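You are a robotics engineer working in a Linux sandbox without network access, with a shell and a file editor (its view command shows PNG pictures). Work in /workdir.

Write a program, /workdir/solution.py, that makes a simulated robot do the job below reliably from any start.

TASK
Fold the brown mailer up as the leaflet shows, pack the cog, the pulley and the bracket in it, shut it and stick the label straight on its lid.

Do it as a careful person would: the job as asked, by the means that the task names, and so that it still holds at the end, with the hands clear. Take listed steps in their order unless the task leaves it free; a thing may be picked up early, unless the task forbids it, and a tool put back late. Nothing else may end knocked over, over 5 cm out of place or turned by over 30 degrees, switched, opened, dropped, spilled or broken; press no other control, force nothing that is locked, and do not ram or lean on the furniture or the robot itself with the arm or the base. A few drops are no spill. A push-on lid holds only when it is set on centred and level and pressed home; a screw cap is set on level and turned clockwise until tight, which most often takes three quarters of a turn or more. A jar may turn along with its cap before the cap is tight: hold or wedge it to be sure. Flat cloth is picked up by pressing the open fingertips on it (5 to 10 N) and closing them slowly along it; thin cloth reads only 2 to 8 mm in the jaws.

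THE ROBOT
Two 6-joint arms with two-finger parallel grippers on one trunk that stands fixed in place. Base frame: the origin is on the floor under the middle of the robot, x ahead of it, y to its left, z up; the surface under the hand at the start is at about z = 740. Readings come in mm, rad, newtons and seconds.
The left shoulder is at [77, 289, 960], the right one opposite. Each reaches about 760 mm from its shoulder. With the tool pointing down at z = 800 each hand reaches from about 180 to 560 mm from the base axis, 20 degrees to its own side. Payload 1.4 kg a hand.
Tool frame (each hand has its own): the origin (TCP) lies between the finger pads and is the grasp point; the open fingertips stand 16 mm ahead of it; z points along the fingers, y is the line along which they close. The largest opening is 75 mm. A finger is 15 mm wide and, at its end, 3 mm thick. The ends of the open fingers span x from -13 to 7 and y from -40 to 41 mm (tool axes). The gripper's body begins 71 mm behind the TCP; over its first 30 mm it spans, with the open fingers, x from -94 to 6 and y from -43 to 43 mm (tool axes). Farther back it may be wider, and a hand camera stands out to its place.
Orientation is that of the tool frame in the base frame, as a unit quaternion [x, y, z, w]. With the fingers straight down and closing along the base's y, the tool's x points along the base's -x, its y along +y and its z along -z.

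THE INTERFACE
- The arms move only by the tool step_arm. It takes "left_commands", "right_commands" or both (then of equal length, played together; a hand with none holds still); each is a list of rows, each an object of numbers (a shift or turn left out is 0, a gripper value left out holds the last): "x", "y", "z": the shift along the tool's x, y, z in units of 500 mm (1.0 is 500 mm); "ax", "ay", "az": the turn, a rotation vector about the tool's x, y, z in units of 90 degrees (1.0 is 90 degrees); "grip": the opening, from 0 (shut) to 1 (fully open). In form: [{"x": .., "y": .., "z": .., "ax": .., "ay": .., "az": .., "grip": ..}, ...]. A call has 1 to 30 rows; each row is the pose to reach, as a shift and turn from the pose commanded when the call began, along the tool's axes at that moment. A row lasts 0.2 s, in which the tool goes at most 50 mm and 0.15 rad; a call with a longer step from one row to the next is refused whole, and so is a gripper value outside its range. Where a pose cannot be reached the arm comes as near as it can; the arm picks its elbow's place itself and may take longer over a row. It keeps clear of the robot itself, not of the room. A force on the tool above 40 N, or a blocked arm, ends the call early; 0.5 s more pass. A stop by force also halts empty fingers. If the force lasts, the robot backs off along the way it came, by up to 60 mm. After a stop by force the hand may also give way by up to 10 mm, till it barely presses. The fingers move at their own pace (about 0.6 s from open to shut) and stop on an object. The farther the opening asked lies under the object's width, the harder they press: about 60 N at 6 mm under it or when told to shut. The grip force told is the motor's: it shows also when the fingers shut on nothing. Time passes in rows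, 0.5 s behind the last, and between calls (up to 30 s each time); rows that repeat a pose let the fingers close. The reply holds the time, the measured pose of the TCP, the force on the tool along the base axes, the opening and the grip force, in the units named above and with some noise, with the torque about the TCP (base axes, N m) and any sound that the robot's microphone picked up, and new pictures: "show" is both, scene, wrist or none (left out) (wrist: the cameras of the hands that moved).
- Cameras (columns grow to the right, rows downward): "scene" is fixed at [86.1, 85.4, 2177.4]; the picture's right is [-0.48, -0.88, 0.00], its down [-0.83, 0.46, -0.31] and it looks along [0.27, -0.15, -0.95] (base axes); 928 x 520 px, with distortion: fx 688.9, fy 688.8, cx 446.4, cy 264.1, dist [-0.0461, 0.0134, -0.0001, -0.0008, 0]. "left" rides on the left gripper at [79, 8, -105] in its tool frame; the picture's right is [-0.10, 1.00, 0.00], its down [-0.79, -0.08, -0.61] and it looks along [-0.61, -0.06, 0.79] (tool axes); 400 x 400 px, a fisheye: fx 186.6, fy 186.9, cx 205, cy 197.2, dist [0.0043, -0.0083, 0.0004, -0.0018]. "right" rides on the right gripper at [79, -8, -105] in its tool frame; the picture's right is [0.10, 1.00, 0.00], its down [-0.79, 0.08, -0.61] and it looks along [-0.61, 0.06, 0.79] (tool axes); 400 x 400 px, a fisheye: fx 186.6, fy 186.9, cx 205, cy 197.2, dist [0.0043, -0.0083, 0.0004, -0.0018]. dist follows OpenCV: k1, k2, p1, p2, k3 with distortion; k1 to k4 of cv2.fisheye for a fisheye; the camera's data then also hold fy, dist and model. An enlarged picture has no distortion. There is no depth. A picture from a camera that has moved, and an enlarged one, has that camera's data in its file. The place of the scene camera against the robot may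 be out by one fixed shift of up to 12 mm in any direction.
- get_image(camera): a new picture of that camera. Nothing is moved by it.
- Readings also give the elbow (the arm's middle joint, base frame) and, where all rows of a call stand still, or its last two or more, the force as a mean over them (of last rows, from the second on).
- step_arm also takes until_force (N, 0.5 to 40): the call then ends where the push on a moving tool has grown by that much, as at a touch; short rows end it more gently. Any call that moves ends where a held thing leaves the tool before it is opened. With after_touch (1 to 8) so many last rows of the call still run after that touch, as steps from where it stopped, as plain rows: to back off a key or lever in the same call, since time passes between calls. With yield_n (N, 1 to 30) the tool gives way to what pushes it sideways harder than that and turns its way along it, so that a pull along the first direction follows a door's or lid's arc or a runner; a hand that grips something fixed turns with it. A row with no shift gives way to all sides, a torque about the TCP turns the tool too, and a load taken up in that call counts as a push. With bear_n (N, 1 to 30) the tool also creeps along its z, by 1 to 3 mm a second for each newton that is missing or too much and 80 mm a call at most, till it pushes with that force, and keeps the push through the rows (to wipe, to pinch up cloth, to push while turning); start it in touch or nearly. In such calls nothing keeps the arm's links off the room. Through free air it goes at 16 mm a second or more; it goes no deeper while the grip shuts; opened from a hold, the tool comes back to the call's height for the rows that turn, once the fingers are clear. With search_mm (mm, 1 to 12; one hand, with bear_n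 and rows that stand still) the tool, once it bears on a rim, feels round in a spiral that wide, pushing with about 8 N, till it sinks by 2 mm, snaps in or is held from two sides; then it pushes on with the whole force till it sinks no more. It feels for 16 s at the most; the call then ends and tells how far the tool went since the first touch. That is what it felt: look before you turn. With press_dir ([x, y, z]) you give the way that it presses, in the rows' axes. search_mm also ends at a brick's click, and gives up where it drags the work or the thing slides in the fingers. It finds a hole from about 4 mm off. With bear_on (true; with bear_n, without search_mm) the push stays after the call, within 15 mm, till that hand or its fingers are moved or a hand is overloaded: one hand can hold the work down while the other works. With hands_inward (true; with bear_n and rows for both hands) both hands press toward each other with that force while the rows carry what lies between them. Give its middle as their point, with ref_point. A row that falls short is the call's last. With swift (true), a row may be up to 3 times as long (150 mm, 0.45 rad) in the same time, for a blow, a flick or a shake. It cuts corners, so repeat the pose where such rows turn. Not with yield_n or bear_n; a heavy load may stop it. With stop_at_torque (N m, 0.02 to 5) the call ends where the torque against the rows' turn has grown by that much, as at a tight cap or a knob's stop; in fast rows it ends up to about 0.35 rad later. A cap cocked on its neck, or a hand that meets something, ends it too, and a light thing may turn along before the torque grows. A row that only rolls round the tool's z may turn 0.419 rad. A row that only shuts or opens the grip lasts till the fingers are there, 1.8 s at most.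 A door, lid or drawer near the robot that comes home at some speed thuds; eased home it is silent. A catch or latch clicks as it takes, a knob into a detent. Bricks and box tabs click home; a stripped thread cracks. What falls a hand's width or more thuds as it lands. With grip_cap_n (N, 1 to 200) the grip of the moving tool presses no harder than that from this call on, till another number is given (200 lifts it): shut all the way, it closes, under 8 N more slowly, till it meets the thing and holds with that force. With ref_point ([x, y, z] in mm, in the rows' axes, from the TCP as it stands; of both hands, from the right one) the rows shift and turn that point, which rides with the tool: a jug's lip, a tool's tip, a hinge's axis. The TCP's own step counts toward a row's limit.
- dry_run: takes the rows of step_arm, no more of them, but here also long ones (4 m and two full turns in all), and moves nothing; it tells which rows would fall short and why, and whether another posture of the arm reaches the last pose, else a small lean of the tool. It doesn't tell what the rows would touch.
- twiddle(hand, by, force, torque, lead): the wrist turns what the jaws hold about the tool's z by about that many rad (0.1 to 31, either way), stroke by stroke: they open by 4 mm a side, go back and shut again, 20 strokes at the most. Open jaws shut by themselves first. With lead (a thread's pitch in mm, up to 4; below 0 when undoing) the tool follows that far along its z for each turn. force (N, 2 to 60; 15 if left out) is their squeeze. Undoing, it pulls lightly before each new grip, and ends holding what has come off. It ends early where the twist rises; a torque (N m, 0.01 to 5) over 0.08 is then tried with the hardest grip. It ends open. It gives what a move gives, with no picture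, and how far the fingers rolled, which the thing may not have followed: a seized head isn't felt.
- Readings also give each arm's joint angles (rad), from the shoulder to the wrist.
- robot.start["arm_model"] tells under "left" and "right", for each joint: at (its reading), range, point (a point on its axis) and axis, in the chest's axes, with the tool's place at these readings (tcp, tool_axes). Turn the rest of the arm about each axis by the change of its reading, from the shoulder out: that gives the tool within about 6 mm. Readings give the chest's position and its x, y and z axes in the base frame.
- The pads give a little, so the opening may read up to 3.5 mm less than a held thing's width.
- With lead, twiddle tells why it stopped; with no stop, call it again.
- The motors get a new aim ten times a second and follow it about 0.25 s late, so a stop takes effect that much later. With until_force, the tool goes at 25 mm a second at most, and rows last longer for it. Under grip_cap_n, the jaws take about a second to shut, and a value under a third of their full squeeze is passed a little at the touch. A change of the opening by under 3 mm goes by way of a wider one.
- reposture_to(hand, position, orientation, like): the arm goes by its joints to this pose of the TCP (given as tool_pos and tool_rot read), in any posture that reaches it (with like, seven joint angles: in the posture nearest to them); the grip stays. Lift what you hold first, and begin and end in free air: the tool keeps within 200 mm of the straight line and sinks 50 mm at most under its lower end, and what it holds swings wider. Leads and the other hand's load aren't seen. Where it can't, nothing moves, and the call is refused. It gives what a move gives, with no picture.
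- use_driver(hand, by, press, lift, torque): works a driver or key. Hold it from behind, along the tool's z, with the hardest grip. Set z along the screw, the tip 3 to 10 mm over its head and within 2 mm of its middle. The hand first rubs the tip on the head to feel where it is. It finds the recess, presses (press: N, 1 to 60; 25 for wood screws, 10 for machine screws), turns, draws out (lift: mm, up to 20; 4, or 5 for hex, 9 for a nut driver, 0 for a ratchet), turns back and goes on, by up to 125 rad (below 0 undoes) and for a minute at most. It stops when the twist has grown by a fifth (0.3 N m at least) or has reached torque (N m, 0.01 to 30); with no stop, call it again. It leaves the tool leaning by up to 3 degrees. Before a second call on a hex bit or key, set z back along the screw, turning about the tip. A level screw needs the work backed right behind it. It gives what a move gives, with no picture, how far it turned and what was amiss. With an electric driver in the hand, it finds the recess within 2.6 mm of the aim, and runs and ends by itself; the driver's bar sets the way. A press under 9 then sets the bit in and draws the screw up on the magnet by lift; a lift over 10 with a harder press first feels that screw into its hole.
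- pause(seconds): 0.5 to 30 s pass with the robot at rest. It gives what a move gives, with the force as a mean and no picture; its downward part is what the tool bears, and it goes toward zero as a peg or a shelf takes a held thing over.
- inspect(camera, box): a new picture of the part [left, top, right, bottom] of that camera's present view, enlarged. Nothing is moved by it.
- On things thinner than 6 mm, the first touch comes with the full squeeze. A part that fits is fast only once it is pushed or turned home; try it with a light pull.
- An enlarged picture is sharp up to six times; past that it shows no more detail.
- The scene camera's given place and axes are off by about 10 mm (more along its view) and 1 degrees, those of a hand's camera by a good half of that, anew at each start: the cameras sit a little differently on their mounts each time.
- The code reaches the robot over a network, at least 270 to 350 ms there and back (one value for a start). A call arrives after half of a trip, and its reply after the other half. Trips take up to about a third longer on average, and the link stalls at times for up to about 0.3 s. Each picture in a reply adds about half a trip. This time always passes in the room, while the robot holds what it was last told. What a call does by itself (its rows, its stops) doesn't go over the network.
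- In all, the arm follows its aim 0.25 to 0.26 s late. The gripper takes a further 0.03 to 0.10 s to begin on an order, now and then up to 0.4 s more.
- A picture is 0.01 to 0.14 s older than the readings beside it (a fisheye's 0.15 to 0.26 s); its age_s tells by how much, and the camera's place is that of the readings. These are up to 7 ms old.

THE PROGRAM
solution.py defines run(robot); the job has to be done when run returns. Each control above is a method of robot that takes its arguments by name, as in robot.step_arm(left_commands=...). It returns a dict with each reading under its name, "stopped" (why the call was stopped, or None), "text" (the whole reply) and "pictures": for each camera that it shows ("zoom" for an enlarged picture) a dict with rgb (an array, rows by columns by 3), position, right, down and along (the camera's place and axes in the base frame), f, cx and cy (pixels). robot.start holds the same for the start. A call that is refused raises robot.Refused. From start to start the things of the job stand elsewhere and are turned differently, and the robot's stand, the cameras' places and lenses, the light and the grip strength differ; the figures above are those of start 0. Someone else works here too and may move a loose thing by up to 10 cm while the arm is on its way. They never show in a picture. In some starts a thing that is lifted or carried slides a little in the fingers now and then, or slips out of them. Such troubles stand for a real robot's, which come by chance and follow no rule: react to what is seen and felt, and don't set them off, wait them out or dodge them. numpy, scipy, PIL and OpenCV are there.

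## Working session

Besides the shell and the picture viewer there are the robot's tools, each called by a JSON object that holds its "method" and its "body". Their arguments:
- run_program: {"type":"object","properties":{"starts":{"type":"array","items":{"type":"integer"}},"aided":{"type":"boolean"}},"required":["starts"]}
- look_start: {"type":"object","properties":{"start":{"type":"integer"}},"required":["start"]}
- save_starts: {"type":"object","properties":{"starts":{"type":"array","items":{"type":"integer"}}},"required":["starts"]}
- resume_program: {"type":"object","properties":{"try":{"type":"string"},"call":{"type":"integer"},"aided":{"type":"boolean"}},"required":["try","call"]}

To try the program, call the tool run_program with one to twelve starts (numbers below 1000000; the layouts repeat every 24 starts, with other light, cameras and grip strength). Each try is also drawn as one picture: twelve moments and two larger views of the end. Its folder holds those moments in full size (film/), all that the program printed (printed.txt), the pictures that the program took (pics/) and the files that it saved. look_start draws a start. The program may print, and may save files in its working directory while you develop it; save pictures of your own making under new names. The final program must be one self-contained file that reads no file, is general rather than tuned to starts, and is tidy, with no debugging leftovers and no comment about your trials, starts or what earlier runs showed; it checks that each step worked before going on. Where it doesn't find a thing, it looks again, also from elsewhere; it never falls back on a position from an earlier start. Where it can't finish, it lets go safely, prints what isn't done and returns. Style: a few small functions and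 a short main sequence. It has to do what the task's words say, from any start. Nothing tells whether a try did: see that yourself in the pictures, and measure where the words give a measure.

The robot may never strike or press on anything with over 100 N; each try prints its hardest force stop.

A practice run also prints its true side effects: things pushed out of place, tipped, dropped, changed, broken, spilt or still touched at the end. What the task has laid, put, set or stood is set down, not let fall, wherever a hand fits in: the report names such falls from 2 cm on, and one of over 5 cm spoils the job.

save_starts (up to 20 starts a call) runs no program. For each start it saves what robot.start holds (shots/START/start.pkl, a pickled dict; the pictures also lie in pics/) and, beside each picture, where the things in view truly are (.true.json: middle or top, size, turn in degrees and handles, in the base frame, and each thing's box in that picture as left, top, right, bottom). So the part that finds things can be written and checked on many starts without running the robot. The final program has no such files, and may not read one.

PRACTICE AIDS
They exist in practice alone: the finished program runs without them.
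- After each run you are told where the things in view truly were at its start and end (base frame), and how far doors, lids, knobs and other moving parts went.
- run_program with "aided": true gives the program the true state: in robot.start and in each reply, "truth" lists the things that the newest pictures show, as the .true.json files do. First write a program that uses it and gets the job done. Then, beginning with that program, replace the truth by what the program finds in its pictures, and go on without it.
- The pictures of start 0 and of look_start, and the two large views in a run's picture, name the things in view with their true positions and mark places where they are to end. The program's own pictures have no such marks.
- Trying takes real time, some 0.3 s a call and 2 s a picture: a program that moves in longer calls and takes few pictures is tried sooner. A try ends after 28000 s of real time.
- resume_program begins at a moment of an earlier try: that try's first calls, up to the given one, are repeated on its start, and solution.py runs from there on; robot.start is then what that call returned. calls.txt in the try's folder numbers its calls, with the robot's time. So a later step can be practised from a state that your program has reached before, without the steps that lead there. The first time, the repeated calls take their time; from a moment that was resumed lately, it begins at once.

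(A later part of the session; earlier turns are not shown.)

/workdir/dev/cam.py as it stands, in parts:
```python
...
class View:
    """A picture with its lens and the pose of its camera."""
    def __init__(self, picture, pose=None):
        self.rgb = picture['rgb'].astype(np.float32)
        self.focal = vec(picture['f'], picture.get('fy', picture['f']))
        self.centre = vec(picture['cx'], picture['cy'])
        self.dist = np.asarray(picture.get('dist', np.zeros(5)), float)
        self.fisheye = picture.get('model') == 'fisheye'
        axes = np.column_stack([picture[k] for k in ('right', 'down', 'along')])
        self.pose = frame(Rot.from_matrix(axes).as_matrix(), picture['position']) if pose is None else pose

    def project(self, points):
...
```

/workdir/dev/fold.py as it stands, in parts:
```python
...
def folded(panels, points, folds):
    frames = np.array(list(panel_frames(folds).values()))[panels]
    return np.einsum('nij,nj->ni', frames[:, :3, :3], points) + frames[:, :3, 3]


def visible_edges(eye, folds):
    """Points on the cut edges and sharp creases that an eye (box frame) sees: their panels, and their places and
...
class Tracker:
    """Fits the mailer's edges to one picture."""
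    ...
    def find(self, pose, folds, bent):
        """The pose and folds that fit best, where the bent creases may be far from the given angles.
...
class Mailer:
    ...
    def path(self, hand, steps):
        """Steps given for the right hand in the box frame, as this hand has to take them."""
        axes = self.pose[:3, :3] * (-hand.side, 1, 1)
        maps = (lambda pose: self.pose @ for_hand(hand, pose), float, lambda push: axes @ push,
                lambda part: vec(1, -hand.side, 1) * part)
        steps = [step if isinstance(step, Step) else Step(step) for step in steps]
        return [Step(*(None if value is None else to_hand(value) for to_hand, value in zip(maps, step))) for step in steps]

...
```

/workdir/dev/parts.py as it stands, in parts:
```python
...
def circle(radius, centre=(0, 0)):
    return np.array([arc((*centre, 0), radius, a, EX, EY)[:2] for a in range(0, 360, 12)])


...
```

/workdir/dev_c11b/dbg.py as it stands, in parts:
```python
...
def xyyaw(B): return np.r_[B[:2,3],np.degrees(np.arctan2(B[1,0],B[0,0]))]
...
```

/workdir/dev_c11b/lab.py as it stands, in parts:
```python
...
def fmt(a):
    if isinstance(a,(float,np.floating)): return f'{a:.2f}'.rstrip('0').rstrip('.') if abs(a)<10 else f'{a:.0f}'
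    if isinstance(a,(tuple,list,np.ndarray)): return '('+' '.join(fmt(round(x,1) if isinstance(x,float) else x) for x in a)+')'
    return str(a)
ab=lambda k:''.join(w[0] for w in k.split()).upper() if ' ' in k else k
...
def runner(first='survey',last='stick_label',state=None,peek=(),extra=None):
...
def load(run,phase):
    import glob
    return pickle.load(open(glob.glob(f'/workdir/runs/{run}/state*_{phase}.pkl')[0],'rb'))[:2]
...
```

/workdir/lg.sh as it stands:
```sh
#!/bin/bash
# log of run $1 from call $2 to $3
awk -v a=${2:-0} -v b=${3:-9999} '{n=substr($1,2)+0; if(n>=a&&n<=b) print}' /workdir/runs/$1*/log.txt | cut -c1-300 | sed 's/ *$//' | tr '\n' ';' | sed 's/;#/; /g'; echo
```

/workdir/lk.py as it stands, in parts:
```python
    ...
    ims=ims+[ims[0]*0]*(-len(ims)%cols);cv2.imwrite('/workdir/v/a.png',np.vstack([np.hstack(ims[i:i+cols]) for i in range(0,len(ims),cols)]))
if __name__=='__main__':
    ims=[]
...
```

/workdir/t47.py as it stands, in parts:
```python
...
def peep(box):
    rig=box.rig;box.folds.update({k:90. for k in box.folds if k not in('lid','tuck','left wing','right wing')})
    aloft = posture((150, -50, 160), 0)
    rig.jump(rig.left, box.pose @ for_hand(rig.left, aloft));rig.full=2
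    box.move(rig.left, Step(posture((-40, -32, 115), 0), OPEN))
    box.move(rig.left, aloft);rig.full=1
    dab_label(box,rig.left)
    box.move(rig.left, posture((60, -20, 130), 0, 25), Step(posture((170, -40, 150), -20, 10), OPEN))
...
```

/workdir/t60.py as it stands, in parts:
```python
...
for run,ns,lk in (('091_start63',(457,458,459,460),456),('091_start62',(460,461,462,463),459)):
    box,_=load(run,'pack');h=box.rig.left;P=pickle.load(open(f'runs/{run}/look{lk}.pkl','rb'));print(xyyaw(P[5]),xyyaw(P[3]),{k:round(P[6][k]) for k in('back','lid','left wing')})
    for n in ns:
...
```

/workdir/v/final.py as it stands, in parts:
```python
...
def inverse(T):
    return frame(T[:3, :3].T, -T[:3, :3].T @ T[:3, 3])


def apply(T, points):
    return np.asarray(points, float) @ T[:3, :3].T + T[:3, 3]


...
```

View /workdir/v/m.png

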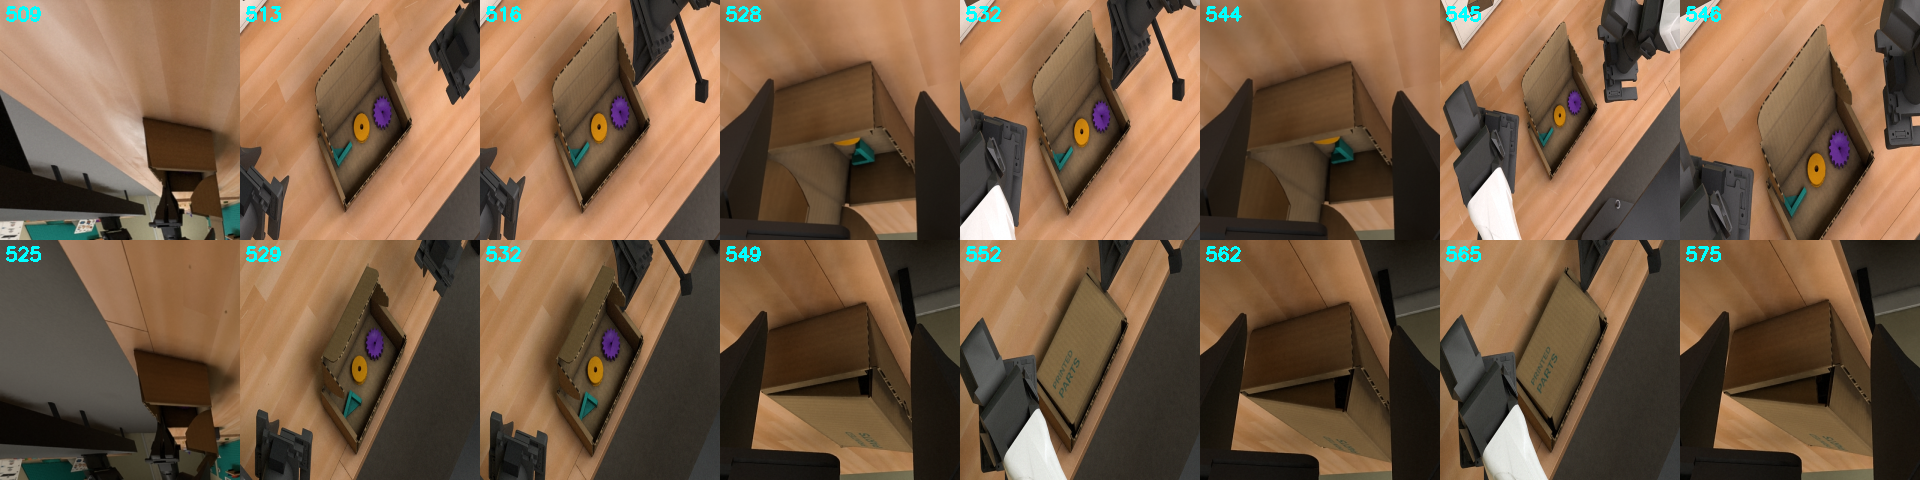

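```bash
cd /workdir; cat > solution.py <<'E'
import sys; sys.path.insert(0,'/workdir/dev')
from lab import *
run=runner(last='shut_lid',peek=('fold_flaps','shut_lid'))
E
python -c "import solution"; for d in runs/09[14]_*; do echo -n "${d:5}: "; grep -h "fold_tuck\|shut_lid\*\|tucked" $d/log.txt | sed 's/^#[0-9]* //; s/ [A-Z][A-Z]*=[-0-9]*//g' | tr '\n' ';' | cut -c1-210; echo; done
```

```text
091_start30: fold_tuck back=85 tuck=116  ;tucked (-3.2 1.6 -4) 39 front=84 lid=77 tuck=98;shut_lid* back=91 front=88 lid=91 tuck=88  !RI-14 !tuck+28 ;

091_start33: fold_tuck back=86 front=86 lid=2 tuck=114  !lid+5 ;tucked (-1.9 1.7 -2.8) 38 front=83 lid=77 tuck=98 yaw=-92;shut_lid* back=91 lid=92 tuck=88  !RT+15 !RI-18 ;

091_start34: 
091_start48: fold_tuck back=86 front=85 lid=2 tuck=114  ;tucked (-5 2.6 -5.2) 38 front=83 lid=78 tuck=97;shut_lid* back=91 front=88 lid=92 tuck=88 ERR (-1.2 -2.4 0.3) !tuck+15 !lid+35 ;

091_start51: fold_tuck back=86 front=86 tuck=120  ;tucked (-3.2 2.1 -5.2) 38 front=84 lid=78 tuck=98;shut_lid* back=91 front=88 lid=92 tuck=88  !tuck+35 ;

091_start53: fold_tuck back=85 tuck=116 ERR (1.7 0.4 -0.5) ;tucked (-0.3 2.6 -1.9) 41 front=83 lid=75 tuck=99;shut_lid* back=91 front=86 lid=92 tuck=88  !RI-13 !tuck+14 !lid+35 ;

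091_start60: fold_tuck back=86 tuck=113  ;tucked (-4.2 1.4 -5.1) 38 lid=78 tuck=97;shut_lid* back=91 front=87 lid=92 tuck=88  ;

091_start61: fold_tuck back=84 front=85 lid=1 tilt=0 tuck=120  ;tucked (-4 0.8 -3.9) 38 front=83 lid=78 tuck=97;shut_lid* back=91 front=89 lid=92 tuck=88  ;

091_start62: fold_tuck back=86 lid=2 tuck=116  ;tucked (-1.8 1.2 -2) 38 lid=76 tuck=99;shut_lid* back=91 lid=92 tuck=88  !RI-20 !tuck+30 ;

091_start63: fold_tuck back=85 front=85 tilt=0 tuck=116  ;tucked (-1.4 -1.3 0.1) 38 lid=73 tuck=103;shut_lid* lid=78 tuck=99 ERR (-1.3 -1.9 0.2) !RI-16 !LW+150 !tuck-63 ;shut_lid* lid=80  !RI-17 !LW+151 !tuck-51 ;shut_lid* 

091_start64: fold_tuck back=85 tuck=116  ;tucked (-2.2 1 -2.8) 38 front=83 lid=77 tuck=98;shut_lid* back=91 front=85 lid=91 tuck=88  !tuck+32 0.7;

091_start65: 
094_start52: fold_tuck back=84 front=85 lid=2 tilt=0 tuck=119  ;tucked (-4 0.6 -4.7) 39 front=83 lid=78 tuck=97;shut_lid* back=91 front=89 lid=91 tuck=88 ERR (0.1 -2.8 0.7) ;

094_start58: 
094_start59: fold_tuck back=86 lid=2 tuck=114  ;tucked (-3.5 1.8 -3.2) 38 front=84 lid=77 tuck=98;shut_lid* back=91 front=89 lid=91 tuck=88  ;

094_start63: fold_tuck back=87 front=85 lid=2 tilt=0 tuck=115  ;tucked (-1 0.5 -1.5) 39 front=84 lid=75 tuck=99;shut_lid* back=91 lid=92 tuck=88  !RT+13 !front+7 ;

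094_start65: fold_tuck back=84 tuck=118  ;tucked (-3.7 1.3 -4.1) 38 front=83 lid=78 tuck=97;shut_lid* back=91 front=88 lid=92 tuck=88 yaw=-88  !tuck+33 0.73;

094_start66: fold_tuck back=85 tuck=117  ;tucked (-5.8 0.4 -4.3) 38 front=84 lid=78 tuck=98;shut_lid* back=91 front=88 lid=92 tuck=88 yaw=-88  ;

094_start67: fold_tuck back=85 front=85 lid=2 tilt=0 tuck=116  ;tucked (-3.8 2.2 -4.2) 38 lid=78 tuck=98;shut_lid* back=91 front=87 lid=92 tuck=88 ERR (1.1 -2 0.1) !tuck+32 ;

094_start68: fold_tuck back=85 front=85 lid=1 tuck=115  ;tucked (-2.9 1.9 -4.5) 38 lid=77 tuck=98;shut_lid* back=91 front=88 lid=92 tuck=88  !tuck+42 ;

094_start69: fold_tuck back=86 tuck=114  ;tucked (-1.7 1.1 -1.7) 39 front=84 lid=76 tuck=98;shut_lid* back=91 front=87 lid=91 tuck=88 ERR (-1.1 -1.7 0.2) !tuck+38 ;

094_start71: fold_tuck back=86 front=85 lid=2 tilt=0 tuck=115 ERR (2.2 -1.1 -0.2) ;tucked (-2.8 1.7 -3.1) 38 lid=77 tuck=98;shut_lid* back=91 front=87 lid=91 tuck=88 ERR (-0.6 -1.7 -0.5) !RI+12 !RW+17 !tuck+35 ;
```

{"method": "run_program", "body": {"starts": [74,82,83], "aided": true}}

```text
start 74: the program ran to its end; ended at 974 s after 487 calls; force stops 0; side effects: none; picture: runs/098_start74/film.png
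truly, at the start (base frame, mm): brown mailer middle [448.0, 29.0, 741.0], turned -48.0 degrees; cog middle [357.0, 429.0, 748.0], turned 130.0 degrees; brown mailer inside top [451.0, 31.0, 743.0], turned -48.0 degrees; pulley middle [554.0, 421.0, 748.0], turned 157.0 degrees; bracket middle [391.0, 264.0, 748.0], turned -66.0 degrees; label middle [474.0, -330.0, 815.0], turned -98.0 degrees; brown mailer left front ear middle [310.0, 55.0, 741.0], turned to -0.0 degrees (shut 90.0, open 0.0); brown mailer front wall middle [385.0, -29.0, 741.0], turned to 0.0 degrees (shut 90.0, open 0.0); brown mailer left outer wall middle [362.0, 123.0, 741.0], turned to -0.0 degrees (shut 90.0, open 0.0); brown mailer right front ear middle [462.0, -111.0, 741.0], turned to -0.0 degrees (shut 90.0, open 0.0); brown mailer left wall top middle [337.0, 150.0, 741.0], turned to -0.0 degrees (shut 90.0, open 0.0); brown mailer left inner wall middle [312.0, 177.0, 741.0], turned to -0.0 degrees (shut 90.0, open 0.0); brown mailer right outer wall middle [534.0, -66.0, 741.0], turned to -0.0 degrees (shut 90.0, open 0.0); brown mailer left back ear middle [434.0, 168.0, 741.0], turned to 0.0 degrees (shut 90.0, open 0.0); brown mailer back wall middle [511.0, 86.0, 741.0], turned to -0.0 degrees (shut 90.0, open 0.0); brown mailer right wall top middle [559.0, -93.0, 741.0], turned to -0.0 degrees (shut 90.0, open 0.0)
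truly, at the end (base frame, mm): brown mailer middle [412.0, 78.0, 741.0], turned -89.0 degrees; cog middle [420.0, 26.0, 751.0], turned 91.0 degrees; brown mailer inside top [416.0, 78.0, 743.0], turned -89.0 degrees; pulley middle [425.0, 78.0, 751.0], turned 141.0 degrees; bracket middle [431.0, 136.0, 751.0], turned -78.0 degrees; label middle [474.0, -330.0, 815.0], turned -98.0 degrees; label feeder middle [516.0, -336.0, 777.0], turned -98.0 degrees
truly, parts that move: brown mailer left front ear turns from 90 (shut) to 0 (open) degrees: -0 at the start, -24.9 to 172 on the way, 89.4 at the end; brown mailer front wall turns from 90 (shut) to 0 (open) degrees: 0 at the start, 0 to 146.4 on the way, 88.6 at the end; brown mailer left outer wall turns from 90 (shut) to 0 (open) degrees: -0 at the start, -0.8 to 90.2 on the way, 89.6 at the end; brown mailer right front ear turns from 90 (shut) to 0 (open) degrees: -0 at the start, -24.9 to 172 on the way, 89.6 at the end; brown mailer left wall top turns from 90 (shut) to 0 (open) degrees: -0 at the start, -0 to 94.9 on the way, 89.6 at the end; brown mailer left inner wall turns from 90 (shut) to 0 (open) degrees: -0 at the start, -0 to 119.8 on the way, 87.4 at the end; brown mailer right outer wall turns from 90 (shut) to 0 (open) degrees: -0 at the start, -0.1 to 90.1 on the way, 89.6 at the end; brown mailer left back ear turns from 90 (shut) to 0 (open) degrees: 0 at the start, -17.2 to 152 on the way, 89.4 at the end

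start 82: the program ran to its end; ended at 997 s after 500 calls; force stops 0; side effects: none; picture: runs/098_start82/film.png
truly, at the start (base frame, mm): brown mailer middle [452.0, 72.0, 741.0], turned -108.0 degrees; cog middle [636.0, 286.0, 748.0], turned -150.0 degrees; brown mailer inside top [456.0, 70.0, 743.0], turned -108.0 degrees; pulley middle [670.0, 410.0, 748.0], turned -4.0 degrees; bracket middle [719.0, 119.0, 748.0], turned 103.0 degrees; label middle [550.0, -454.0, 815.0], turned -78.0 degrees; brown mailer right inner wall middle [391.0, -120.0, 741.0], turned to -0.0 degrees (shut 90.0, open 0.0); brown mailer right wall top middle [402.0, -85.0, 741.0], turned to -0.0 degrees (shut 90.0, open 0.0); brown mailer right front ear middle [338.0, -10.0, 741.0], turned to -0.0 degrees (shut 90.0, open 0.0); brown mailer right outer wall middle [413.0, -50.0, 741.0], turned to -0.0 degrees (shut 90.0, open 0.0); brown mailer right back ear middle [498.0, -61.0, 741.0], turned to 0.0 degrees (shut 90.0, open 0.0); brown mailer front wall middle [371.0, 98.0, 741.0], turned to 0.0 degrees (shut 90.0, open 0.0); brown mailer back wall middle [533.0, 46.0, 741.0], turned to -0.0 degrees (shut 90.0, open 0.0); brown mailer right lid wing middle [580.0, -81.0, 741.0], turned to 0.0 degrees (shut 90.0, open 0.0); brown mailer left front ear middle [406.0, 205.0, 741.0], turned to -0.0 degrees (shut 90.0, open 0.0); brown mailer lid middle [613.0, 20.0, 741.0], turned to -0.0 degrees (shut 90.0, open 0.0)
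truly, at the end (base frame, mm): brown mailer middle [405.0, 35.0, 741.0], turned -89.0 degrees; cog middle [416.0, -24.0, 751.0], turned -174.0 degrees; brown mailer inside top [409.0, 36.0, 743.0], turned -89.0 degrees; pulley middle [423.0, 33.0, 751.0], turned -21.0 degrees; bracket middle [406.0, 89.0, 751.0], turned 95.0 degrees; label middle [550.0, -454.0, 815.0], turned -78.0 degrees
truly, parts that move: brown mailer right inner wall turns from 90 (shut) to 0 (open) degrees: -0 at the start, -0 to 117.6 on the way, 90.2 at the end; brown mailer right wall top turns from 90 (shut) to 0 (open) degrees: -0 at the start, -0 to 92.3 on the way, 89.2 at the end; brown mailer right front ear turns from 90 (shut) to 0 (open) degrees: -0 at the start, -32.5 to 172 on the way, 89.5 at the end; brown mailer right outer wall turns from 90 (shut) to 0 (open) degrees: -0 at the start, -0.1 to 90.2 on the way, 89.6 at the end; brown mailer right back ear turns from 90 (shut) to 0 (open) degrees: 0 at the start, -17.4 to 149 on the way, 89.5 at the end; brown mailer front wall turns from 90 (shut) to 0 (open) degrees: 0 at the start, -0.1 to 149.1 on the way, 88.4 at the end; brown mailer back wall turns from 90 (shut) to 0 (open) degrees: -0 at the start, -0.3 to 145.2 on the way, 90.9 at the end; brown mailer right lid wing turns from 90 (shut) to 0 (open) degrees: 0 at the start, -1.8 to 166.8 on the way, 89.2 at the end

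start 83: the program ran to its end; ended at 980 s after 506 calls; force stops 0; side effects: none; picture: runs/098_start83/film.png
truly, at the start (base frame, mm): brown mailer middle [553.0, -33.0, 741.0], turned 73.0 degrees; cog middle [350.0, 332.0, 748.0], turned -129.0 degrees; brown mailer inside top [550.0, -32.0, 743.0], turned 73.0 degrees; pulley middle [489.0, 204.0, 748.0], turned 28.0 degrees; bracket middle [615.0, 300.0, 748.0], turned 31.0 degrees; label middle [568.0, -432.0, 815.0], turned -66.0 degrees; brown mailer left lid wing middle [361.0, -86.0, 741.0], turned to 0.0 degrees (shut 90.0, open 0.0); brown mailer left back ear middle [440.0, -117.0, 741.0], turned to 0.0 degrees (shut 90.0, open 0.0); brown mailer lid middle [391.0, 16.0, 741.0], turned to -0.0 degrees (shut 90.0, open 0.0); brown mailer tuck flap middle [315.0, 39.0, 741.0], turned to -0.0 degrees (shut 90.0, open 0.0); brown mailer back wall middle [471.0, -8.0, 741.0], turned to -0.0 degrees (shut 90.0, open 0.0); brown mailer left outer wall middle [516.0, -155.0, 741.0], turned to -0.0 degrees (shut 90.0, open 0.0); brown mailer left wall top middle [505.0, -191.0, 741.0], turned to -0.0 degrees (shut 90.0, open 0.0); brown mailer left inner wall middle [495.0, -226.0, 741.0], turned to -0.0 degrees (shut 90.0, open 0.0); brown mailer right lid wing middle [423.0, 118.0, 741.0], turned to 0.0 degrees (shut 90.0, open 0.0); brown mailer right back ear middle [506.0, 99.0, 741.0], turned to 0.0 degrees (shut 90.0, open 0.0)
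truly, at the end (base frame, mm): brown mailer middle [414.0, 24.0, 741.0], turned -89.0 degrees; cog middle [418.0, -30.0, 751.0], turned -129.0 degrees; brown mailer inside top [418.0, 24.0, 743.0], turned -89.0 degrees; pulley middle [428.0, 21.0, 751.0], turned 34.0 degrees; bracket middle [413.0, 75.0, 751.0], turned 94.0 degrees; label middle [568.0, -432.0, 815.0], turned -66.0 degrees
truly, parts that move: brown mailer left lid wing turns from 90 (shut) to 0 (open) degrees: 0 at the start, -1.5 to 167.7 on the way, 94.5 at the end; brown mailer left back ear turns from 90 (shut) to 0 (open) degrees: 0 at the start, -6.9 to 151.8 on the way, 89.4 at the end; brown mailer lid turns from 90 (shut) to 0 (open) degrees: -0 at the start, -2.3 to 92 on the way, 91.8 at the end; brown mailer tuck flap turns from 90 (shut) to 0 (open) degrees: -0 at the start, -0 to 122.7 on the way, 87.7 at the end; brown mailer back wall turns from 90 (shut) to 0 (open) degrees: -0 at the start, -0.2 to 145.3 on the way, 90.7 at the end; brown mailer left outer wall turns from 90 (shut) to 0 (open) degrees: -0 at the start, -0.8 to 90.4 on the way, 89.6 at the end; brown mailer left wall top turns from 90 (shut) to 0 (open) degrees: -0 at the start, -0 to 95 on the way, 90.1 at the end; brown mailer left inner wall turns from 90 (shut) to 0 (open) degrees: -0 at the start, -0.2 to 122.2 on the way, 87.6 at the end
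```

```bash
cd /workdir; for s in 74 82 83; do n=$(grep "== pack" runs/098_start$s/log.txt | sed 's/#\([0-9]*\).*/\1/'); ./lg.sh 098_start$s $n; done; sed -n 1,61p dev/dbg.py | grep -A28 "^class Spy"
```

```text
#417 packed? pulley (0 13) 0.94; 417 == pack; 420 fold_flaps; 425 fold_flaps front=86; 428  . tuck 40 18 180 | 38 16 177 | F -1 0 5 | 2.0 LI=87 tuck=78; 430  . tuck 40 2 151 | 40 3 147 | F -2 -0 6 | 17.8 lid=10 tuck=101; 432  . tuck 40 4 140 | 40 5 136 | F -1 -0 3 | 26.5 tuck=112; 434 fold_tuck back=86 lid=2 ERR (0 5.8 0.1) !front-5 !back+6; 437  . wing 59 46 114 | 64 48 111 | F 3 -2 0 | 61.6 LT=92 RT=90 RW=126; 438 STOP row 7 (right hand): the held thing left the tool; 441  . wing 44 53 114 | 48 52 112 | F 2 -1 0 | 10.8 RW=167 X=413; 444 fold_wing* RW=96 lid=0 ERR (1.4 2.7 -1.7) !RW-14; 452 fold_flaps RI=90 tuck=47  !RT+14 !RO+12 !RW-14; 455  . wing 59 46 114 | 64 46 111 | F 1 -2 0 | 62.5 LT=91 LW=124 RT=88; 457  . wing 44 53 114 | 50 53 111 | F 3 -1 0 | 11.3 LW=166 RI=92 front=85 lid=-2; 460 fold_wing* LW=90 back=89 ERR (-2 -1.6 0.8) !RT+13 !RW-14; 463 fold_flaps tuck=46  !RW-15 !RT+12; 463 == fold_flaps; 466 steady   !RW-16; 469  . squeezed 10 34 144 | 12 31 149 | F -0 -0 6 | 44.5 lid=10 tuck=115; 471  . in 10 -31 80 | 12 -35 77 | F 1 -0 2 | 38.0 front=83 lid=77 tuck=98; 471 tucked (-4 1.9 -3.3) 38; 473  . over 20 -53 86 | 21 -51 84 | F 1 2 1 | 50.2 lid=79; 475  . drawn 20 -38 74 | 24 -49 66 | F 0 -3 3 | 15.7 front=89 lid=92 tuck=88 yaw=-89; 477  . pressed 20 -54 65 | 26 -62 60 | F 2 -0 4 | 49.9; 483 shut_lid* LT=90 back=91  !RW-16; 487 == shut_lid;
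#429 packed? pulley (0 15) 0.94; 429 == pack; 432 fold_flaps; 437 fold_flaps Y=32 front=86; 440  . tuck 40 18 180 | 39 17 177 | F 1 -2 5 | 1.9 tuck=78; 442  . tuck 40 2 151 | 41 6 151 | F -1 0 6 | 18.1 lid=9 tuck=96; 444  . tuck 40 4 140 | 42 9 140 | F -1 -2 4 | 25.9 tuck=111; 446 fold_tuck back=86 lid=1; 449  . wing 59 46 114 | 63 46 111 | F 2 -3 0 | 62.2 LI=88 LT=91 RT=91 RW=123 Z=2 front=88 tilt=2; 451  . wing 44 53 114 | 50 55 112 | F 2 -2 0 | 10.7 RW=167 X=405 Y=34 front=86 lid=-0 tilt=0; 454 fold_wing* RW=91 back=88 ERR (3.3 0.9 -0.5); 461 fold_flaps RI=89 tuck=52; 464  . wing 59 46 114 | 64 46 110 | F 2 1 -2 | 62.4 LW=123 lid=1; 466  . wing 44 53 114 | 50 54 111 | F 2 -2 0 | 11.2 LT=90 LW=166 RT=89 lid=-1; 469 fold_wing* LW=90 ERR (-3.7 3.4 0.5) !front+7; 472 fold_flaps Z=0 tuck=45; 472 == fold_flaps; 475 steady; 478  . squeezed 10 34 144 | 10 37 148 | F -0 2 3 | 44.9 lid=5 tuck=122; 479 STOP row 9 (left hand): the held thing left the tool; 482  . in 10 -31 80 | 10 -36 77 | F 1 -0 2 | 38.4 X=407 front=83 lid=78 tuck=98; 482 tucked (-4.5 -0.1 -3.3) 38; 484  . over 20 -53 86 | 21 -54 81 | F -1 2 1 | 49.6 Y=36 lid=82 tuck=95; 486  . drawn 20 -38 74 | 24 -47 66 | F 0 -2 3 | 16.3 RW=89 X=405 front=88 lid=92 tuck=88; 488  . pressed 20 -54 65 | 25 -59 60 | F 0 -1 6 | 50.5; 496 shut_lid* back=91 ERR (-1.4 -1.7 -0.2) !tuck+41; 500 == shut_lid;
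#432 packed? pulley (0 10) 0.94; 432 == pack; 435 fold_flaps; 440 fold_flaps X=409 Y=25 front=86 yaw=-90; 443  . tuck 40 18 180 | 40 17 177 | F 1 -0 4 | 2.0 tuck=78; 445  . tuck 40 2 151 | 41 3 146 | F -1 0 3 | 18.5 lid=9 tuck=106; 447  . tuck 40 4 140 | 43 8 136 | F 0 -1 2 | 26.1 tuck=118; 449 fold_tuck back=86 lid=2; 452  . wing 59 46 114 | 64 48 112 | F 2 -4 -0 | 62.3 LI=87 LT=92 RT=89 RW=123; 454  . wing 44 53 114 | 50 53 111 | F 3 -2 -0 | 10.7 RW=166 X=411 lid=-2; 458 fold_wing* RW=90 back=89 ERR (5 0.9 -0.4); 465 fold_flaps RI=90 Y=27 tuck=58; 468  . wing 59 46 114 | 64 48 111 | F 0 -3 -0 | 61.6 LW=124 Z=2 lid=2 tilt=2; 469 STOP row 7 (left hand): the held thing left the tool; 472  . wing 44 53 114 | 49 54 112 | F 3 3 -1 | 11.1 LW=166 X=413 Y=25 front=85 lid=0 tilt=0; 475 fold_wing* LW=95 back=88 ERR (-2.4 1 0.7); 479 fold_flaps Z=0 tuck=49; 479 == fold_flaps; 482 steady; 485  . squeezed 10 34 144 | 11 35 146 | F -1 1 3 | 44.1 lid=6 tuck=123; 486 STOP row 14 (left hand): the held thing left the tool; 488  . in 10 -31 80 | 11 -34 78 | F -0 2 3 | 38.0 X=416 lid=77 tuck=98; 488 tucked (-2.7 1 -2.7) 38; 490  . over 20 -53 86 | 20 -50 81 | F 0 1 0 | 50.2 lid=81 tuck=96; 492  . drawn 20 -38 74 | 24 -46 66 | F 0 -2 2 | 16.2 X=414 front=88 lid=92 tuck=88; 494  . pressed 20 -54 65 | 27 -56 59 | F 2 -3 7 | 50.5; 502 shut_lid* LT=90 back=91 ERR (0.4 -1.7 0.1); 506 == shut_lid;
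class Spy:
    """wraps the robot: counts calls, logs"""
    def __init__(s,robot,n0=0):
        s._r=robot; s.start=robot.start; s.Refused=robot.Refused; s.n=n0; s.last=robot.start; s.truth=robot.start.get('truth',[])
        s.folds={};s.told={}
        s.f=open('log.txt','a'); s.full=open('full.txt','a')
    def __getattr__(s,name):
        def call(**kw):
            r=getattr(s._r,name)(**kw); s.n+=1; s.last=r
            if 'truth' in r: s.truth=r['truth'];s.folds.update(true_folds(s.truth))
            s.full.write(f'#{s.n} {name} '+str({k:(len(v) if 'commands' in k else v) for k,v in kw.items()})+'\n'+r['text']+'\n'+s.state()+'\n'); s.full.flush()
            if r.get('stopped'):
                s.log('STOP',r['stopped'].split(';')[0][11:].replace(' (the readings are from after the stop)',''));s.stops=s.__dict__.get('stops',0)+('left the tool' not in r['stopped'])
                assert s.stops<5,'too many stops'
            for l in r['text'].split('\n'):
                if 'sound' in l or 'heard' in l or 'click' in l or 'leant' in l or 'out of reach' in l: s.log(l.replace('out of reach, approached as far as the arm can','OOR'))
            return r
        return call
    def state(s):
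        m=[t for t in s.truth if t['name']=='brown mailer']
        ab=lambda k:''.join(w[0] for w in k.split()).upper() if ' ' in k else k
        return (f"box{[int(x) for x in m[0]['centre']]} {m[0]['yaw']:.0f} t{m[0]['tilt']:.0f} " if m else '')+' '.join(f'{ab(k)}={v:.0f}' for k,v in sorted(true_folds(s.truth).items()) if abs(v)>.5)
    def changes(s):
        m=[t for t in s.truth if t['name']=='brown mailer']
        ab=lambda k:''.join(w[0] for w in k.split()).upper() if ' ' in k else k
        now={ab(k):v for k,v in s.folds.items()}
        if m: now.update(X=m[0]['centre'][0],Y=m[0]['centre'][1],Z=m[0]['centre'][2]-741,yaw=m[0]['yaw'],tilt=m[0]['tilt'])
        ch={k:v for k,v in now.items() if abs(v-s.told.get(k,0))>1.2};s.told.update(ch)
        return ' '.join(f'{k}={v:.0f}' for k,v in sorted(ch.items()))
```

```bash
cd /workdir; cat > ct.sh <<'E'
#!/bin/bash
# durations of calls of run $1 from $2 to $3
awk -v a=$2 -v b=$3 '{if($1>=a&&$1<=b) printf "%s:%.1f%s ",$1,$2-t,($4=="step_arm"?"":substr($4,1,3)); t=$2}' /workdir/runs/$1*/calls.txt; echo
E
chmod +x ct.sh; ./ct.sh 097_start83 440 502; ./ct.sh 098_start83 432 502;  ./ct.sh 097_start74 425 482; ./ct.sh 097_start82 474 494; python - <<'E'
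import cv2,numpy as np,glob
cv2.imwrite('v/m.png',np.hstack([cv2.resize(cv2.imread(glob.glob(f'runs/097_start{s}/pics/{n}_*.png')[0]),(400,400),interpolation=cv2.INTER_AREA) for s,n in ((83,520),(83,537),(82,532),(82,552))]))
E
```

```text
440:5.0 441:0.3ins 442:3.8 443:4.1 444:2.8 445:2.6 446:1.3pau 447:0.3ins 448:4.2 449:1.6 450:3.3 451:2.7 452:1.9 453:1.4 454:0.3ins 455:3.9 456:4.2 457:2.2 458:2.7 459:1.3pau 460:0.3ins 461:4.4 462:1.6 463:0.4ins 464:5.3 465:2.5 466:0.3ins 467:3.8 468:3.2 469:3.7 470:2.2 471:2.8 472:2.1 473:2.6 474:2.7 475:1.8 476:3.5 477:1.3pau 478:0.3ins 479:2.5 480:1.8rep 481:1.4 482:2.0rep 483:0.4ins 484:0.7get 485:0.5ins 486:2.2 487:1.7rep 488:1.3 489:1.3pau 490:0.3ins 491:5.3 492:3.7 493:4.5 494:1.3pau 495:0.4ins 496:0.5ins 497:0.9ins 498:0.7ins 499:2.0pau 500:0.3ins 501:1.8pau 502:0.3ins 
432:0.8ins 433:2.0rep 434:1.9rep 435:0.3ins 436:5.3 437:3.0 438:1.8 439:1.4 440:0.3ins 441:7.7 442:4.7 443:0.3ins 444:2.1 445:0.4ins 446:1.6 447:0.4ins 448:5.0 449:0.3ins 450:3.6 451:4.0 452:0.3ins 453:2.5 454:0.3ins 455:2.9 456:1.3pau 457:1.4pau 458:0.3ins 459:4.2 460:1.6 461:3.4 462:2.8 463:1.9 464:1.5 465:0.4ins 466:3.8 467:4.1 468:0.3ins 469:2.3 470:1.5 471:1.0rep 472:0.3ins 473:2.9 474:1.4pau 475:0.3ins 476:4.0 477:1.1rep 478:1.6 479:0.5ins 480:5.5 481:2.7 482:0.3ins 483:3.9 484:3.3 485:0.3ins 486:4.1 487:1.6 488:0.4ins 489:2.4 490:0.3ins 491:3.0 492:0.3ins 493:2.2 494:0.3ins 495:2.9 496:1.0rep 497:2.6 498:1.8 499:1.1rep 500:3.5 501:1.3pau 502:0.3ins 
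425:5.6 426:2.9 427:1.8 428:1.5 429:0.4ins 430:7.6 431:4.8 432:1.9 433:1.6 434:4.9 435:0.3ins 436:2.7pau 437:0.4ins 438:3.7 439:4.1 440:2.3 441:2.7 442:1.3pau 443:0.4ins 444:4.7 445:1.7 446:2.9 447:3.1 448:1.9 449:1.4 450:0.4ins 451:3.9 452:4.1 453:2.3 454:2.7 455:1.4pau 456:0.3ins 457:4.2 458:1.7 459:0.4ins 460:5.5 461:2.4 462:0.4ins 463:3.9 464:3.3 465:3.8 466:2.3 467:2.9 468:2.1 469:2.7 470:2.6 471:1.9 472:3.6 473:1.3pau 474:0.4ins 475:5.8 476:2.6 477:0.3ins 478:3.9 479:3.4 480:3.6 481:2.3 482:2.9 
474:1.6 475:0.4ins 476:5.4 477:2.6 478:0.4ins 479:3.8 480:3.2 481:3.1 482:1.5 483:1.6 484:2.3 485:2.8 486:2.1 487:2.7 488:1.0rep 489:2.9 490:1.8 491:1.1rep 492:3.5 493:1.3pau 494:0.3ins 
```

View /workdir/v/m.png

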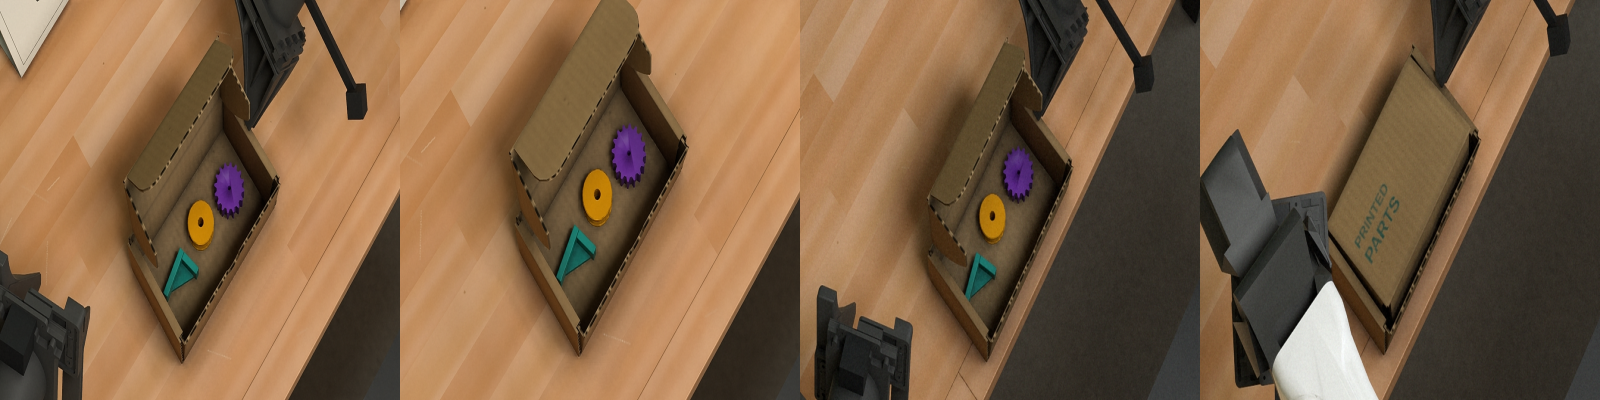

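```bash
cd /workdir; cat > t64.py <<'E'
import sys; sys.path.insert(0,'/workdir/dev')
from lab import *
import glob
def pic(run,n):
    f=glob.glob(f'runs/{run}/pics/{n}_*.png')[0];return View({**json.load(open(f[:-3]+'json')),'rgb':cv2.imread(f)[...,::-1]})
def draw(v,pose,folds,w=400):
    im=np.uint8(v.rgb)[...,::-1].copy();p,pts,_=visible_edges(apply(inverse(pose),v.pose[:3,3]),folds)
    for u in v.project(apply(pose,folded(p,pts,folds))): cv2.circle(im,tuple(np.int32(u.round())),1,(0,255,0),-1)
    return cv2.resize(im,(w,w),interpolation=cv2.INTER_AREA)
if __name__=='__main__':
  ims=[]
  for s,seq in ((83,[(482,{}),(487,{}),(493,{'tuck':62}),(507,{'right wing':None}),(517,{'left wing':None}),(520,{'lid':None})]),(74,[(475,{}),(480,{}),(486,{'tuck':62}),(503,{'right wing':None}),(513,{'left wing':None}),(516,{'lid':None})]),(82,[(0,{}),(0,{}),(0,{'tuck':62}),(0,{'right wing':None}),(529,{'left wing':None}),(532,{'lid':None})])):
    box,_=load(f'098_start{s}','pack');pose,folds=box.pose,box.folds
    fs=sorted(int(f.split('/')[-1].split('_')[0]) for f in glob.glob(f'runs/097_start{s}/pics/*.json') if json.load(open(f))['position'][2]>1200)
    fs=[n for n in fs if n<=seq[-1][0]][-6:]
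    for n,(_,k) in zip(fs,seq):
        v=pic(f'097_start{s}',n);v.pose=box.rig.scene_error@v.pose
        folds={**folds,**{a:(b or (0 if a=='lid' else 90)) for a,b in k.items()}}
        pose,folds,sh=Tracker(v).find(pose,folds,{a:b for a,b in k.items() if b})
        print(s,n,v.rgb.shape[:2],fmt(xyyaw(pose)),{ab(a):round(folds[a]) for a in('back','lid','tuck','left wing','right wing','front')},round(sh,2))
        if n in (fs[2],fs[-1]): ims.append(draw(v,pose,folds,330))
  cv2.imwrite('v/m.png',np.hstack(ims))
E
python t64.py
```

```text
83 482 (518, 928) (402 25 -91) {'back': 91, 'lid': 1, 'tuck': 1, 'LW': -2, 'RW': -1, 'front': 90} 0.92
83 487 (518, 928) (402 26 -90) {'back': 92, 'lid': 1, 'tuck': 1, 'LW': -1, 'RW': 0, 'front': 86} 0.84
83 493 (518, 928) (402 27 -90) {'back': 87, 'lid': 1, 'tuck': 58, 'LW': -2, 'RW': -2, 'front': 86} 0.81
83 507 (518, 928) (403 28 -90) {'back': 91, 'lid': -1, 'tuck': 46, 'LW': -2, 'RW': 91, 'front': 85} 0.9
83 517 (518, 928) (404 27 -90) {'back': 89, 'lid': -1, 'tuck': 46, 'LW': 88, 'RW': 92, 'front': 85} 0.91
83 520 (518, 928) (404 27 -90) {'back': 89, 'lid': -1, 'tuck': 45, 'LW': 88, 'RW': 92, 'front': 85} 0.91
74 476 (518, 928) (399 85 -92) {'back': 91, 'lid': 1, 'tuck': 1, 'LW': -2, 'RW': -1, 'front': 89} 0.88
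74 481 (518, 928) (403 80 -91) {'back': 94, 'lid': 1, 'tuck': 1, 'LW': -1, 'RW': -1, 'front': 84} 0.86
74 487 (518, 928) (406 85 -88) {'back': 91, 'lid': 1, 'tuck': 1, 'LW': -3, 'RW': -1, 'front': 84} 0.81
74 503 (518, 928) (407 83 -89) {'back': 89, 'lid': -1, 'tuck': 1, 'LW': -1, 'RW': 92, 'front': 84} 0.87
74 513 (518, 928) (408 82 -90) {'back': 89, 'lid': -2, 'tuck': 3, 'LW': 89, 'RW': 91, 'front': 84} 0.89
74 516 (518, 928) (408 83 -90) {'back': 89, 'lid': -1, 'tuck': 2, 'LW': 85, 'RW': 91, 'front': 84} 0.88
82 491 (518, 928) (408 26 -93) {'back': 91, 'lid': 1, 'tuck': 1, 'LW': -2, 'RW': -1, 'front': 89} 0.92
82 497 (518, 928) (407 25 -90) {'back': 92, 'lid': 1, 'tuck': 1, 'LW': -2, 'RW': -2, 'front': 86} 0.85
82 503 (518, 928) (407 26 -90) {'back': 88, 'lid': 0, 'tuck': 58, 'LW': -2, 'RW': -3, 'front': 86} 0.82
82 517 (518, 928) (409 27 -90) {'back': 90, 'lid': -1, 'tuck': 54, 'LW': -2, 'RW': 89, 'front': 84} 0.9
82 529 (518, 928) (410 25 -90) {'back': 89, 'lid': -1, 'tuck': 45, 'LW': 96, 'RW': 89, 'front': 85} 0.92
82 532 (518, 928) (410 25 -90) {'back': 89, 'lid': 0, 'tuck': 45, 'LW': 96, 'RW': 89, 'front': 85} 0.91
```

View /workdir/v/m.png

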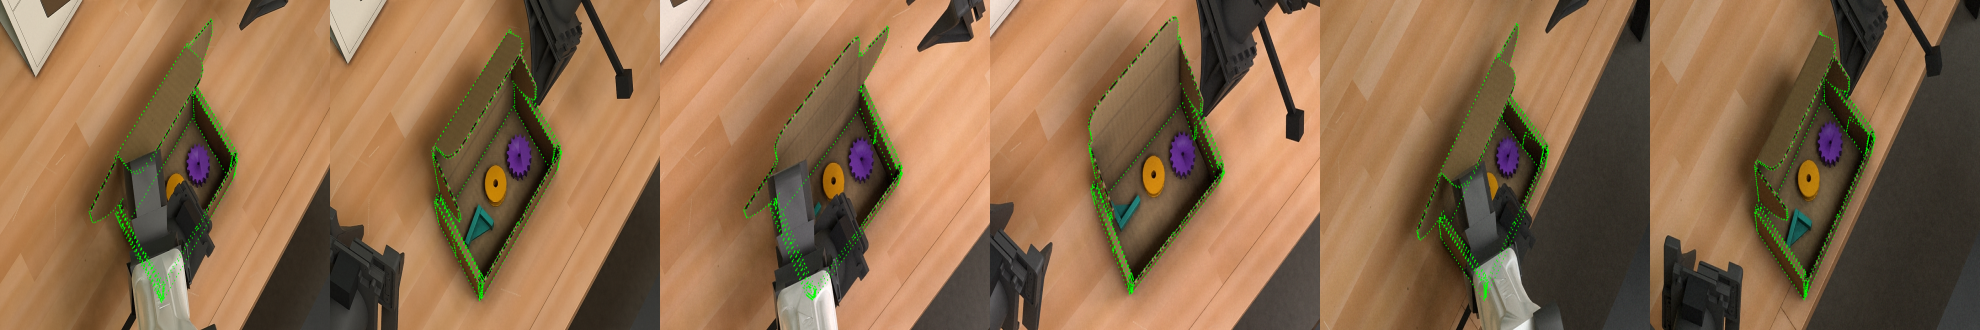

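```bash
cd /workdir; for d in runs/09[148]_*; do echo -n "${d:14}: "; grep -h "packed?" $d/log.txt | sed 's/^#[0-9]* packed? //; s/ 0\.[0-9]*//' | tr '\n' ' '; grep -h "fold_wing" $d/log.txt | grep -o " [LR]W=[0-9]*" | tr -d '\n';  grep -h "fold_flaps" $d/log.txt | grep -o " tuck=[0-9]*" | tail -1 | tr -d '\n'; echo; done; grep -n "^def " dev/exp.py dev/shape.py; sed -n 31,53p dev/shape.py; grep -A14 "^def body_gap" dev/exp.py
```

```text
30: cog (52 6) bracket (-52 -6) pulley (-1 10)  RW=88 LW=89 tuck=50
33: cog (53 9) bracket None 0 bracket (-54 22) pulley (-2 12)  RW=91 LW=88 tuck=51
34: 
48: cog (51 9) bracket (-54 -1) pulley (0 12)  RW=88 LW=94 tuck=46
51: cog (51 7) bracket (-51 -11) pulley (1 14)  RW=88 LW=91 tuck=53
53: cog (51 7) bracket (-54 21) pulley (-1 12)  RW=93 LW=89 tuck=46
60: cog (52 9) bracket (-53 -6) pulley (1 14)  RW=89 LW=88 tuck=57
61: cog (51 4) bracket (-52 -8) pulley (0 13)  RW=88 LW=88 tuck=56
62: cog (51 6) bracket (-52 23) pulley (0 13)  RW=88 LW=88 tuck=50
63: cog (53 5) bracket (-55 -3) pulley (-0 14)  RW=90 LW=18 RW=89 tuck=52
64: cog (52 5) bracket (-55 -1) pulley (1 16)  RW=89 LW=88 tuck=51
65: 
52: cog (51 12) bracket (-54 -4) pulley (1 17)  RW=94 LW=88 tuck=48
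58: 
59: cog (52 5) bracket (-55 18) pulley (0 12)  RW=88 LW=88 tuck=51
63: cog (54 6) bracket (-54 -3) pulley (1 14)  RW=88 LW=88 tuck=49
65: cog (53 6) bracket (-51 -5) pulley (2 12)  RW=88 LW=88 tuck=51
66: cog (51 8) bracket (-54 -7) pulley (0 12)  RW=88 LW=92 tuck=46
67: cog (52 8) bracket (-51 -9) pulley (0 11)  RW=88 LW=88 tuck=49
68: cog (51 7) bracket (-55 17) pulley (1 12)  RW=88 LW=88 tuck=48
69: cog (53 11) bracket (-54 23) pulley (0 13)  RW=88 LW=88 tuck=47
71: cog (52 7) bracket (-56 23) pulley (1 14)  RW=88 LW=88 tuck=57
74: cog (52 8) bracket (-57 19) pulley (0 13)  RW=96 LW=90 tuck=46
82: cog (52 9) bracket (-55 -3) pulley (0 15)  RW=91 LW=90 tuck=45
83: cog (52 3) bracket (-53 -6) pulley (0 10)  RW=90 LW=95 tuck=49
dev/exp.py:4:def restore(S,path):
dev/exp.py:12:def store(rig,B,G): pickle.dump((rig.hands,rig.scene,B,G),open(f'state{rig.robot.n}.pkl','wb'));rig.robot.log('stored')
dev/exp.py:13:def runner(go,n0):
dev/exp.py:19:def gap(rig):
dev/exp.py:21:def body_gap(ps):
dev/exp.py:23:def table_gap(ps):
dev/exp.py:25:def both_gaps(ps,pc):
dev/exp.py:28:def offset(h):
dev/shape.py:3:def boxpts(x,y,z): return np.array([(a,b,c) for a in x for b in y for c in z],float)
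dev/shape.py:4:def cyl(a,b,r,n=12):
dev/shape.py:8:def links(hand,q):
dev/shape.py:28:def parts(hand,q,grip,T=None):
dev/shape.py:33:def cloud(ps): return np.vstack([apply(T,c.p) for n,c,T in ps]),np.concatenate([[n]*len(c.p) for n,c,T in ps])
dev/shape.py:34:def arm_gap(a,b):
dev/shape.py:37:def poly_dist(P,poly):
dev/shape.py:42:def panel_gaps(ps,B,folds,touch=()):
    o+=[(n,c,T) for n,c in {**TOOL,**CAM[hand]}.items()]
    return o+[(n,c,C@Ls[i]) for n,(i,c) in ARM.items()]
def cloud(ps): return np.vstack([apply(T,c.p) for n,c,T in ps]),np.concatenate([[n]*len(c.p) for n,c,T in ps])
def arm_gap(a,b):
    A,na=cloud(a);B,nb=cloud(b);d,i=cKDTree(A).query(B,distance_upper_bound=80);k=d.argmin()
    return (d[k],na[i[k]],nb[k]) if d[k]<80 else (80,'','')
def poly_dist(P,poly):
    a=poly;d=np.roll(poly,-1,0)-a;w=P[:,None]-a;t=np.clip((w*d).sum(2)/np.maximum((d*d).sum(1),1e-9),0,1)
    dist=np.linalg.norm(w-t[...,None]*d,axis=2).min(1)
    cr=((a[:,1]>P[:,None,1])!=(a[:,1]+d[:,1]>P[:,None,1]))&(w[...,0]<d[:,0]*w[...,1]/np.where(d[:,1]==0,1e-9,d[:,1]))
    return np.where(cr.sum(1)%2==1,0,dist)
def panel_gaps(ps,B,folds,touch=()):
    A,n=cloud([p for p in ps if p[0] not in('upper','elbow')]);A=apply(inverse(B),A);Fr=panel_frames(folds);out=[]
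    tip=np.isin(n,('f+0','f-0'));fing=np.char.startswith(n,'f+')|np.char.startswith(n,'f-')
    for k,p in PANELS.items():
        Q=apply(inverse(Fr[k]),A);Q[:,2]-=CARD/2;lo,hi=p[3].min(0)-30,p[3].max(0)+30
        m=(np.abs(Q[:,2])<30)&np.all((Q[:,:2]>lo)&(Q[:,:2]<hi),1)
        if k in touch: m&=~tip
        if k+'!' in touch: m&=~fing
        if abs(Fr[k][2,2]-1)<1e-3 and abs(Fr[k][2,3])<1: continue
        if not m.any(): continue
        d=np.hypot(poly_dist(Q[m,:2],p[3]),Q[m,2])-CARD/2+(8 if k in touch else 0);i=d.argmin();out.append((d[i],f'{n[m][i]}~{k}'))
    return out
def body_gap(ps):
    A,n=cloud([p for p in ps if p[0] not in('upper','elbow')]);d=np.maximum(A[:,0]-162,A[:,2]-860);k=d.argmin();return d[k],n[k]
def table_gap(ps):
    A,n=cloud([p for p in ps if p[0][:3] not in('upp','elb')]);d=A[:,2]-TABLE+5*np.isin(n,('f+0','f-0'));k=d.argmin();return d[k],n[k]
def both_gaps(ps,pc):
    w=lambda P:[p for p in P if p[0] in('l4','j5','fore')];a=arm_gap(*map(w,pc))
    return [arm_gap(*ps),arm_gap(*pc)+('cmd',),(a[0]-20,a[1],a[2],'cmd'),(lambda b:(b[0]-22,b[1],b[2]))(arm_gap(*map(w,ps)))]
def offset(h):
    D=inverse(chain(h.name,h.goal_q)[2]@frame(p=-TIP))@chain(h.name,h.command_q)[2]@frame(p=-TIP);return np.linalg.norm(D[:3,3]),np.linalg.norm(rotvec(D[:3,:3]))
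class Dry(Rig):
    """offline: follows goals exactly, reports clearances"""
    def move_both(self,paths,speed=150,**o):
        import inspect
        fr=[f for f in inspect.stack() if 'exp.py' not in f.filename and 'arm.py' not in f.filename and f.function not in ('move','move_both','press','release')][0]
        plans={h:h.plan(p,max(speed,100)) for h,p in paths.items()};n=max(map(len,plans.values()))
```

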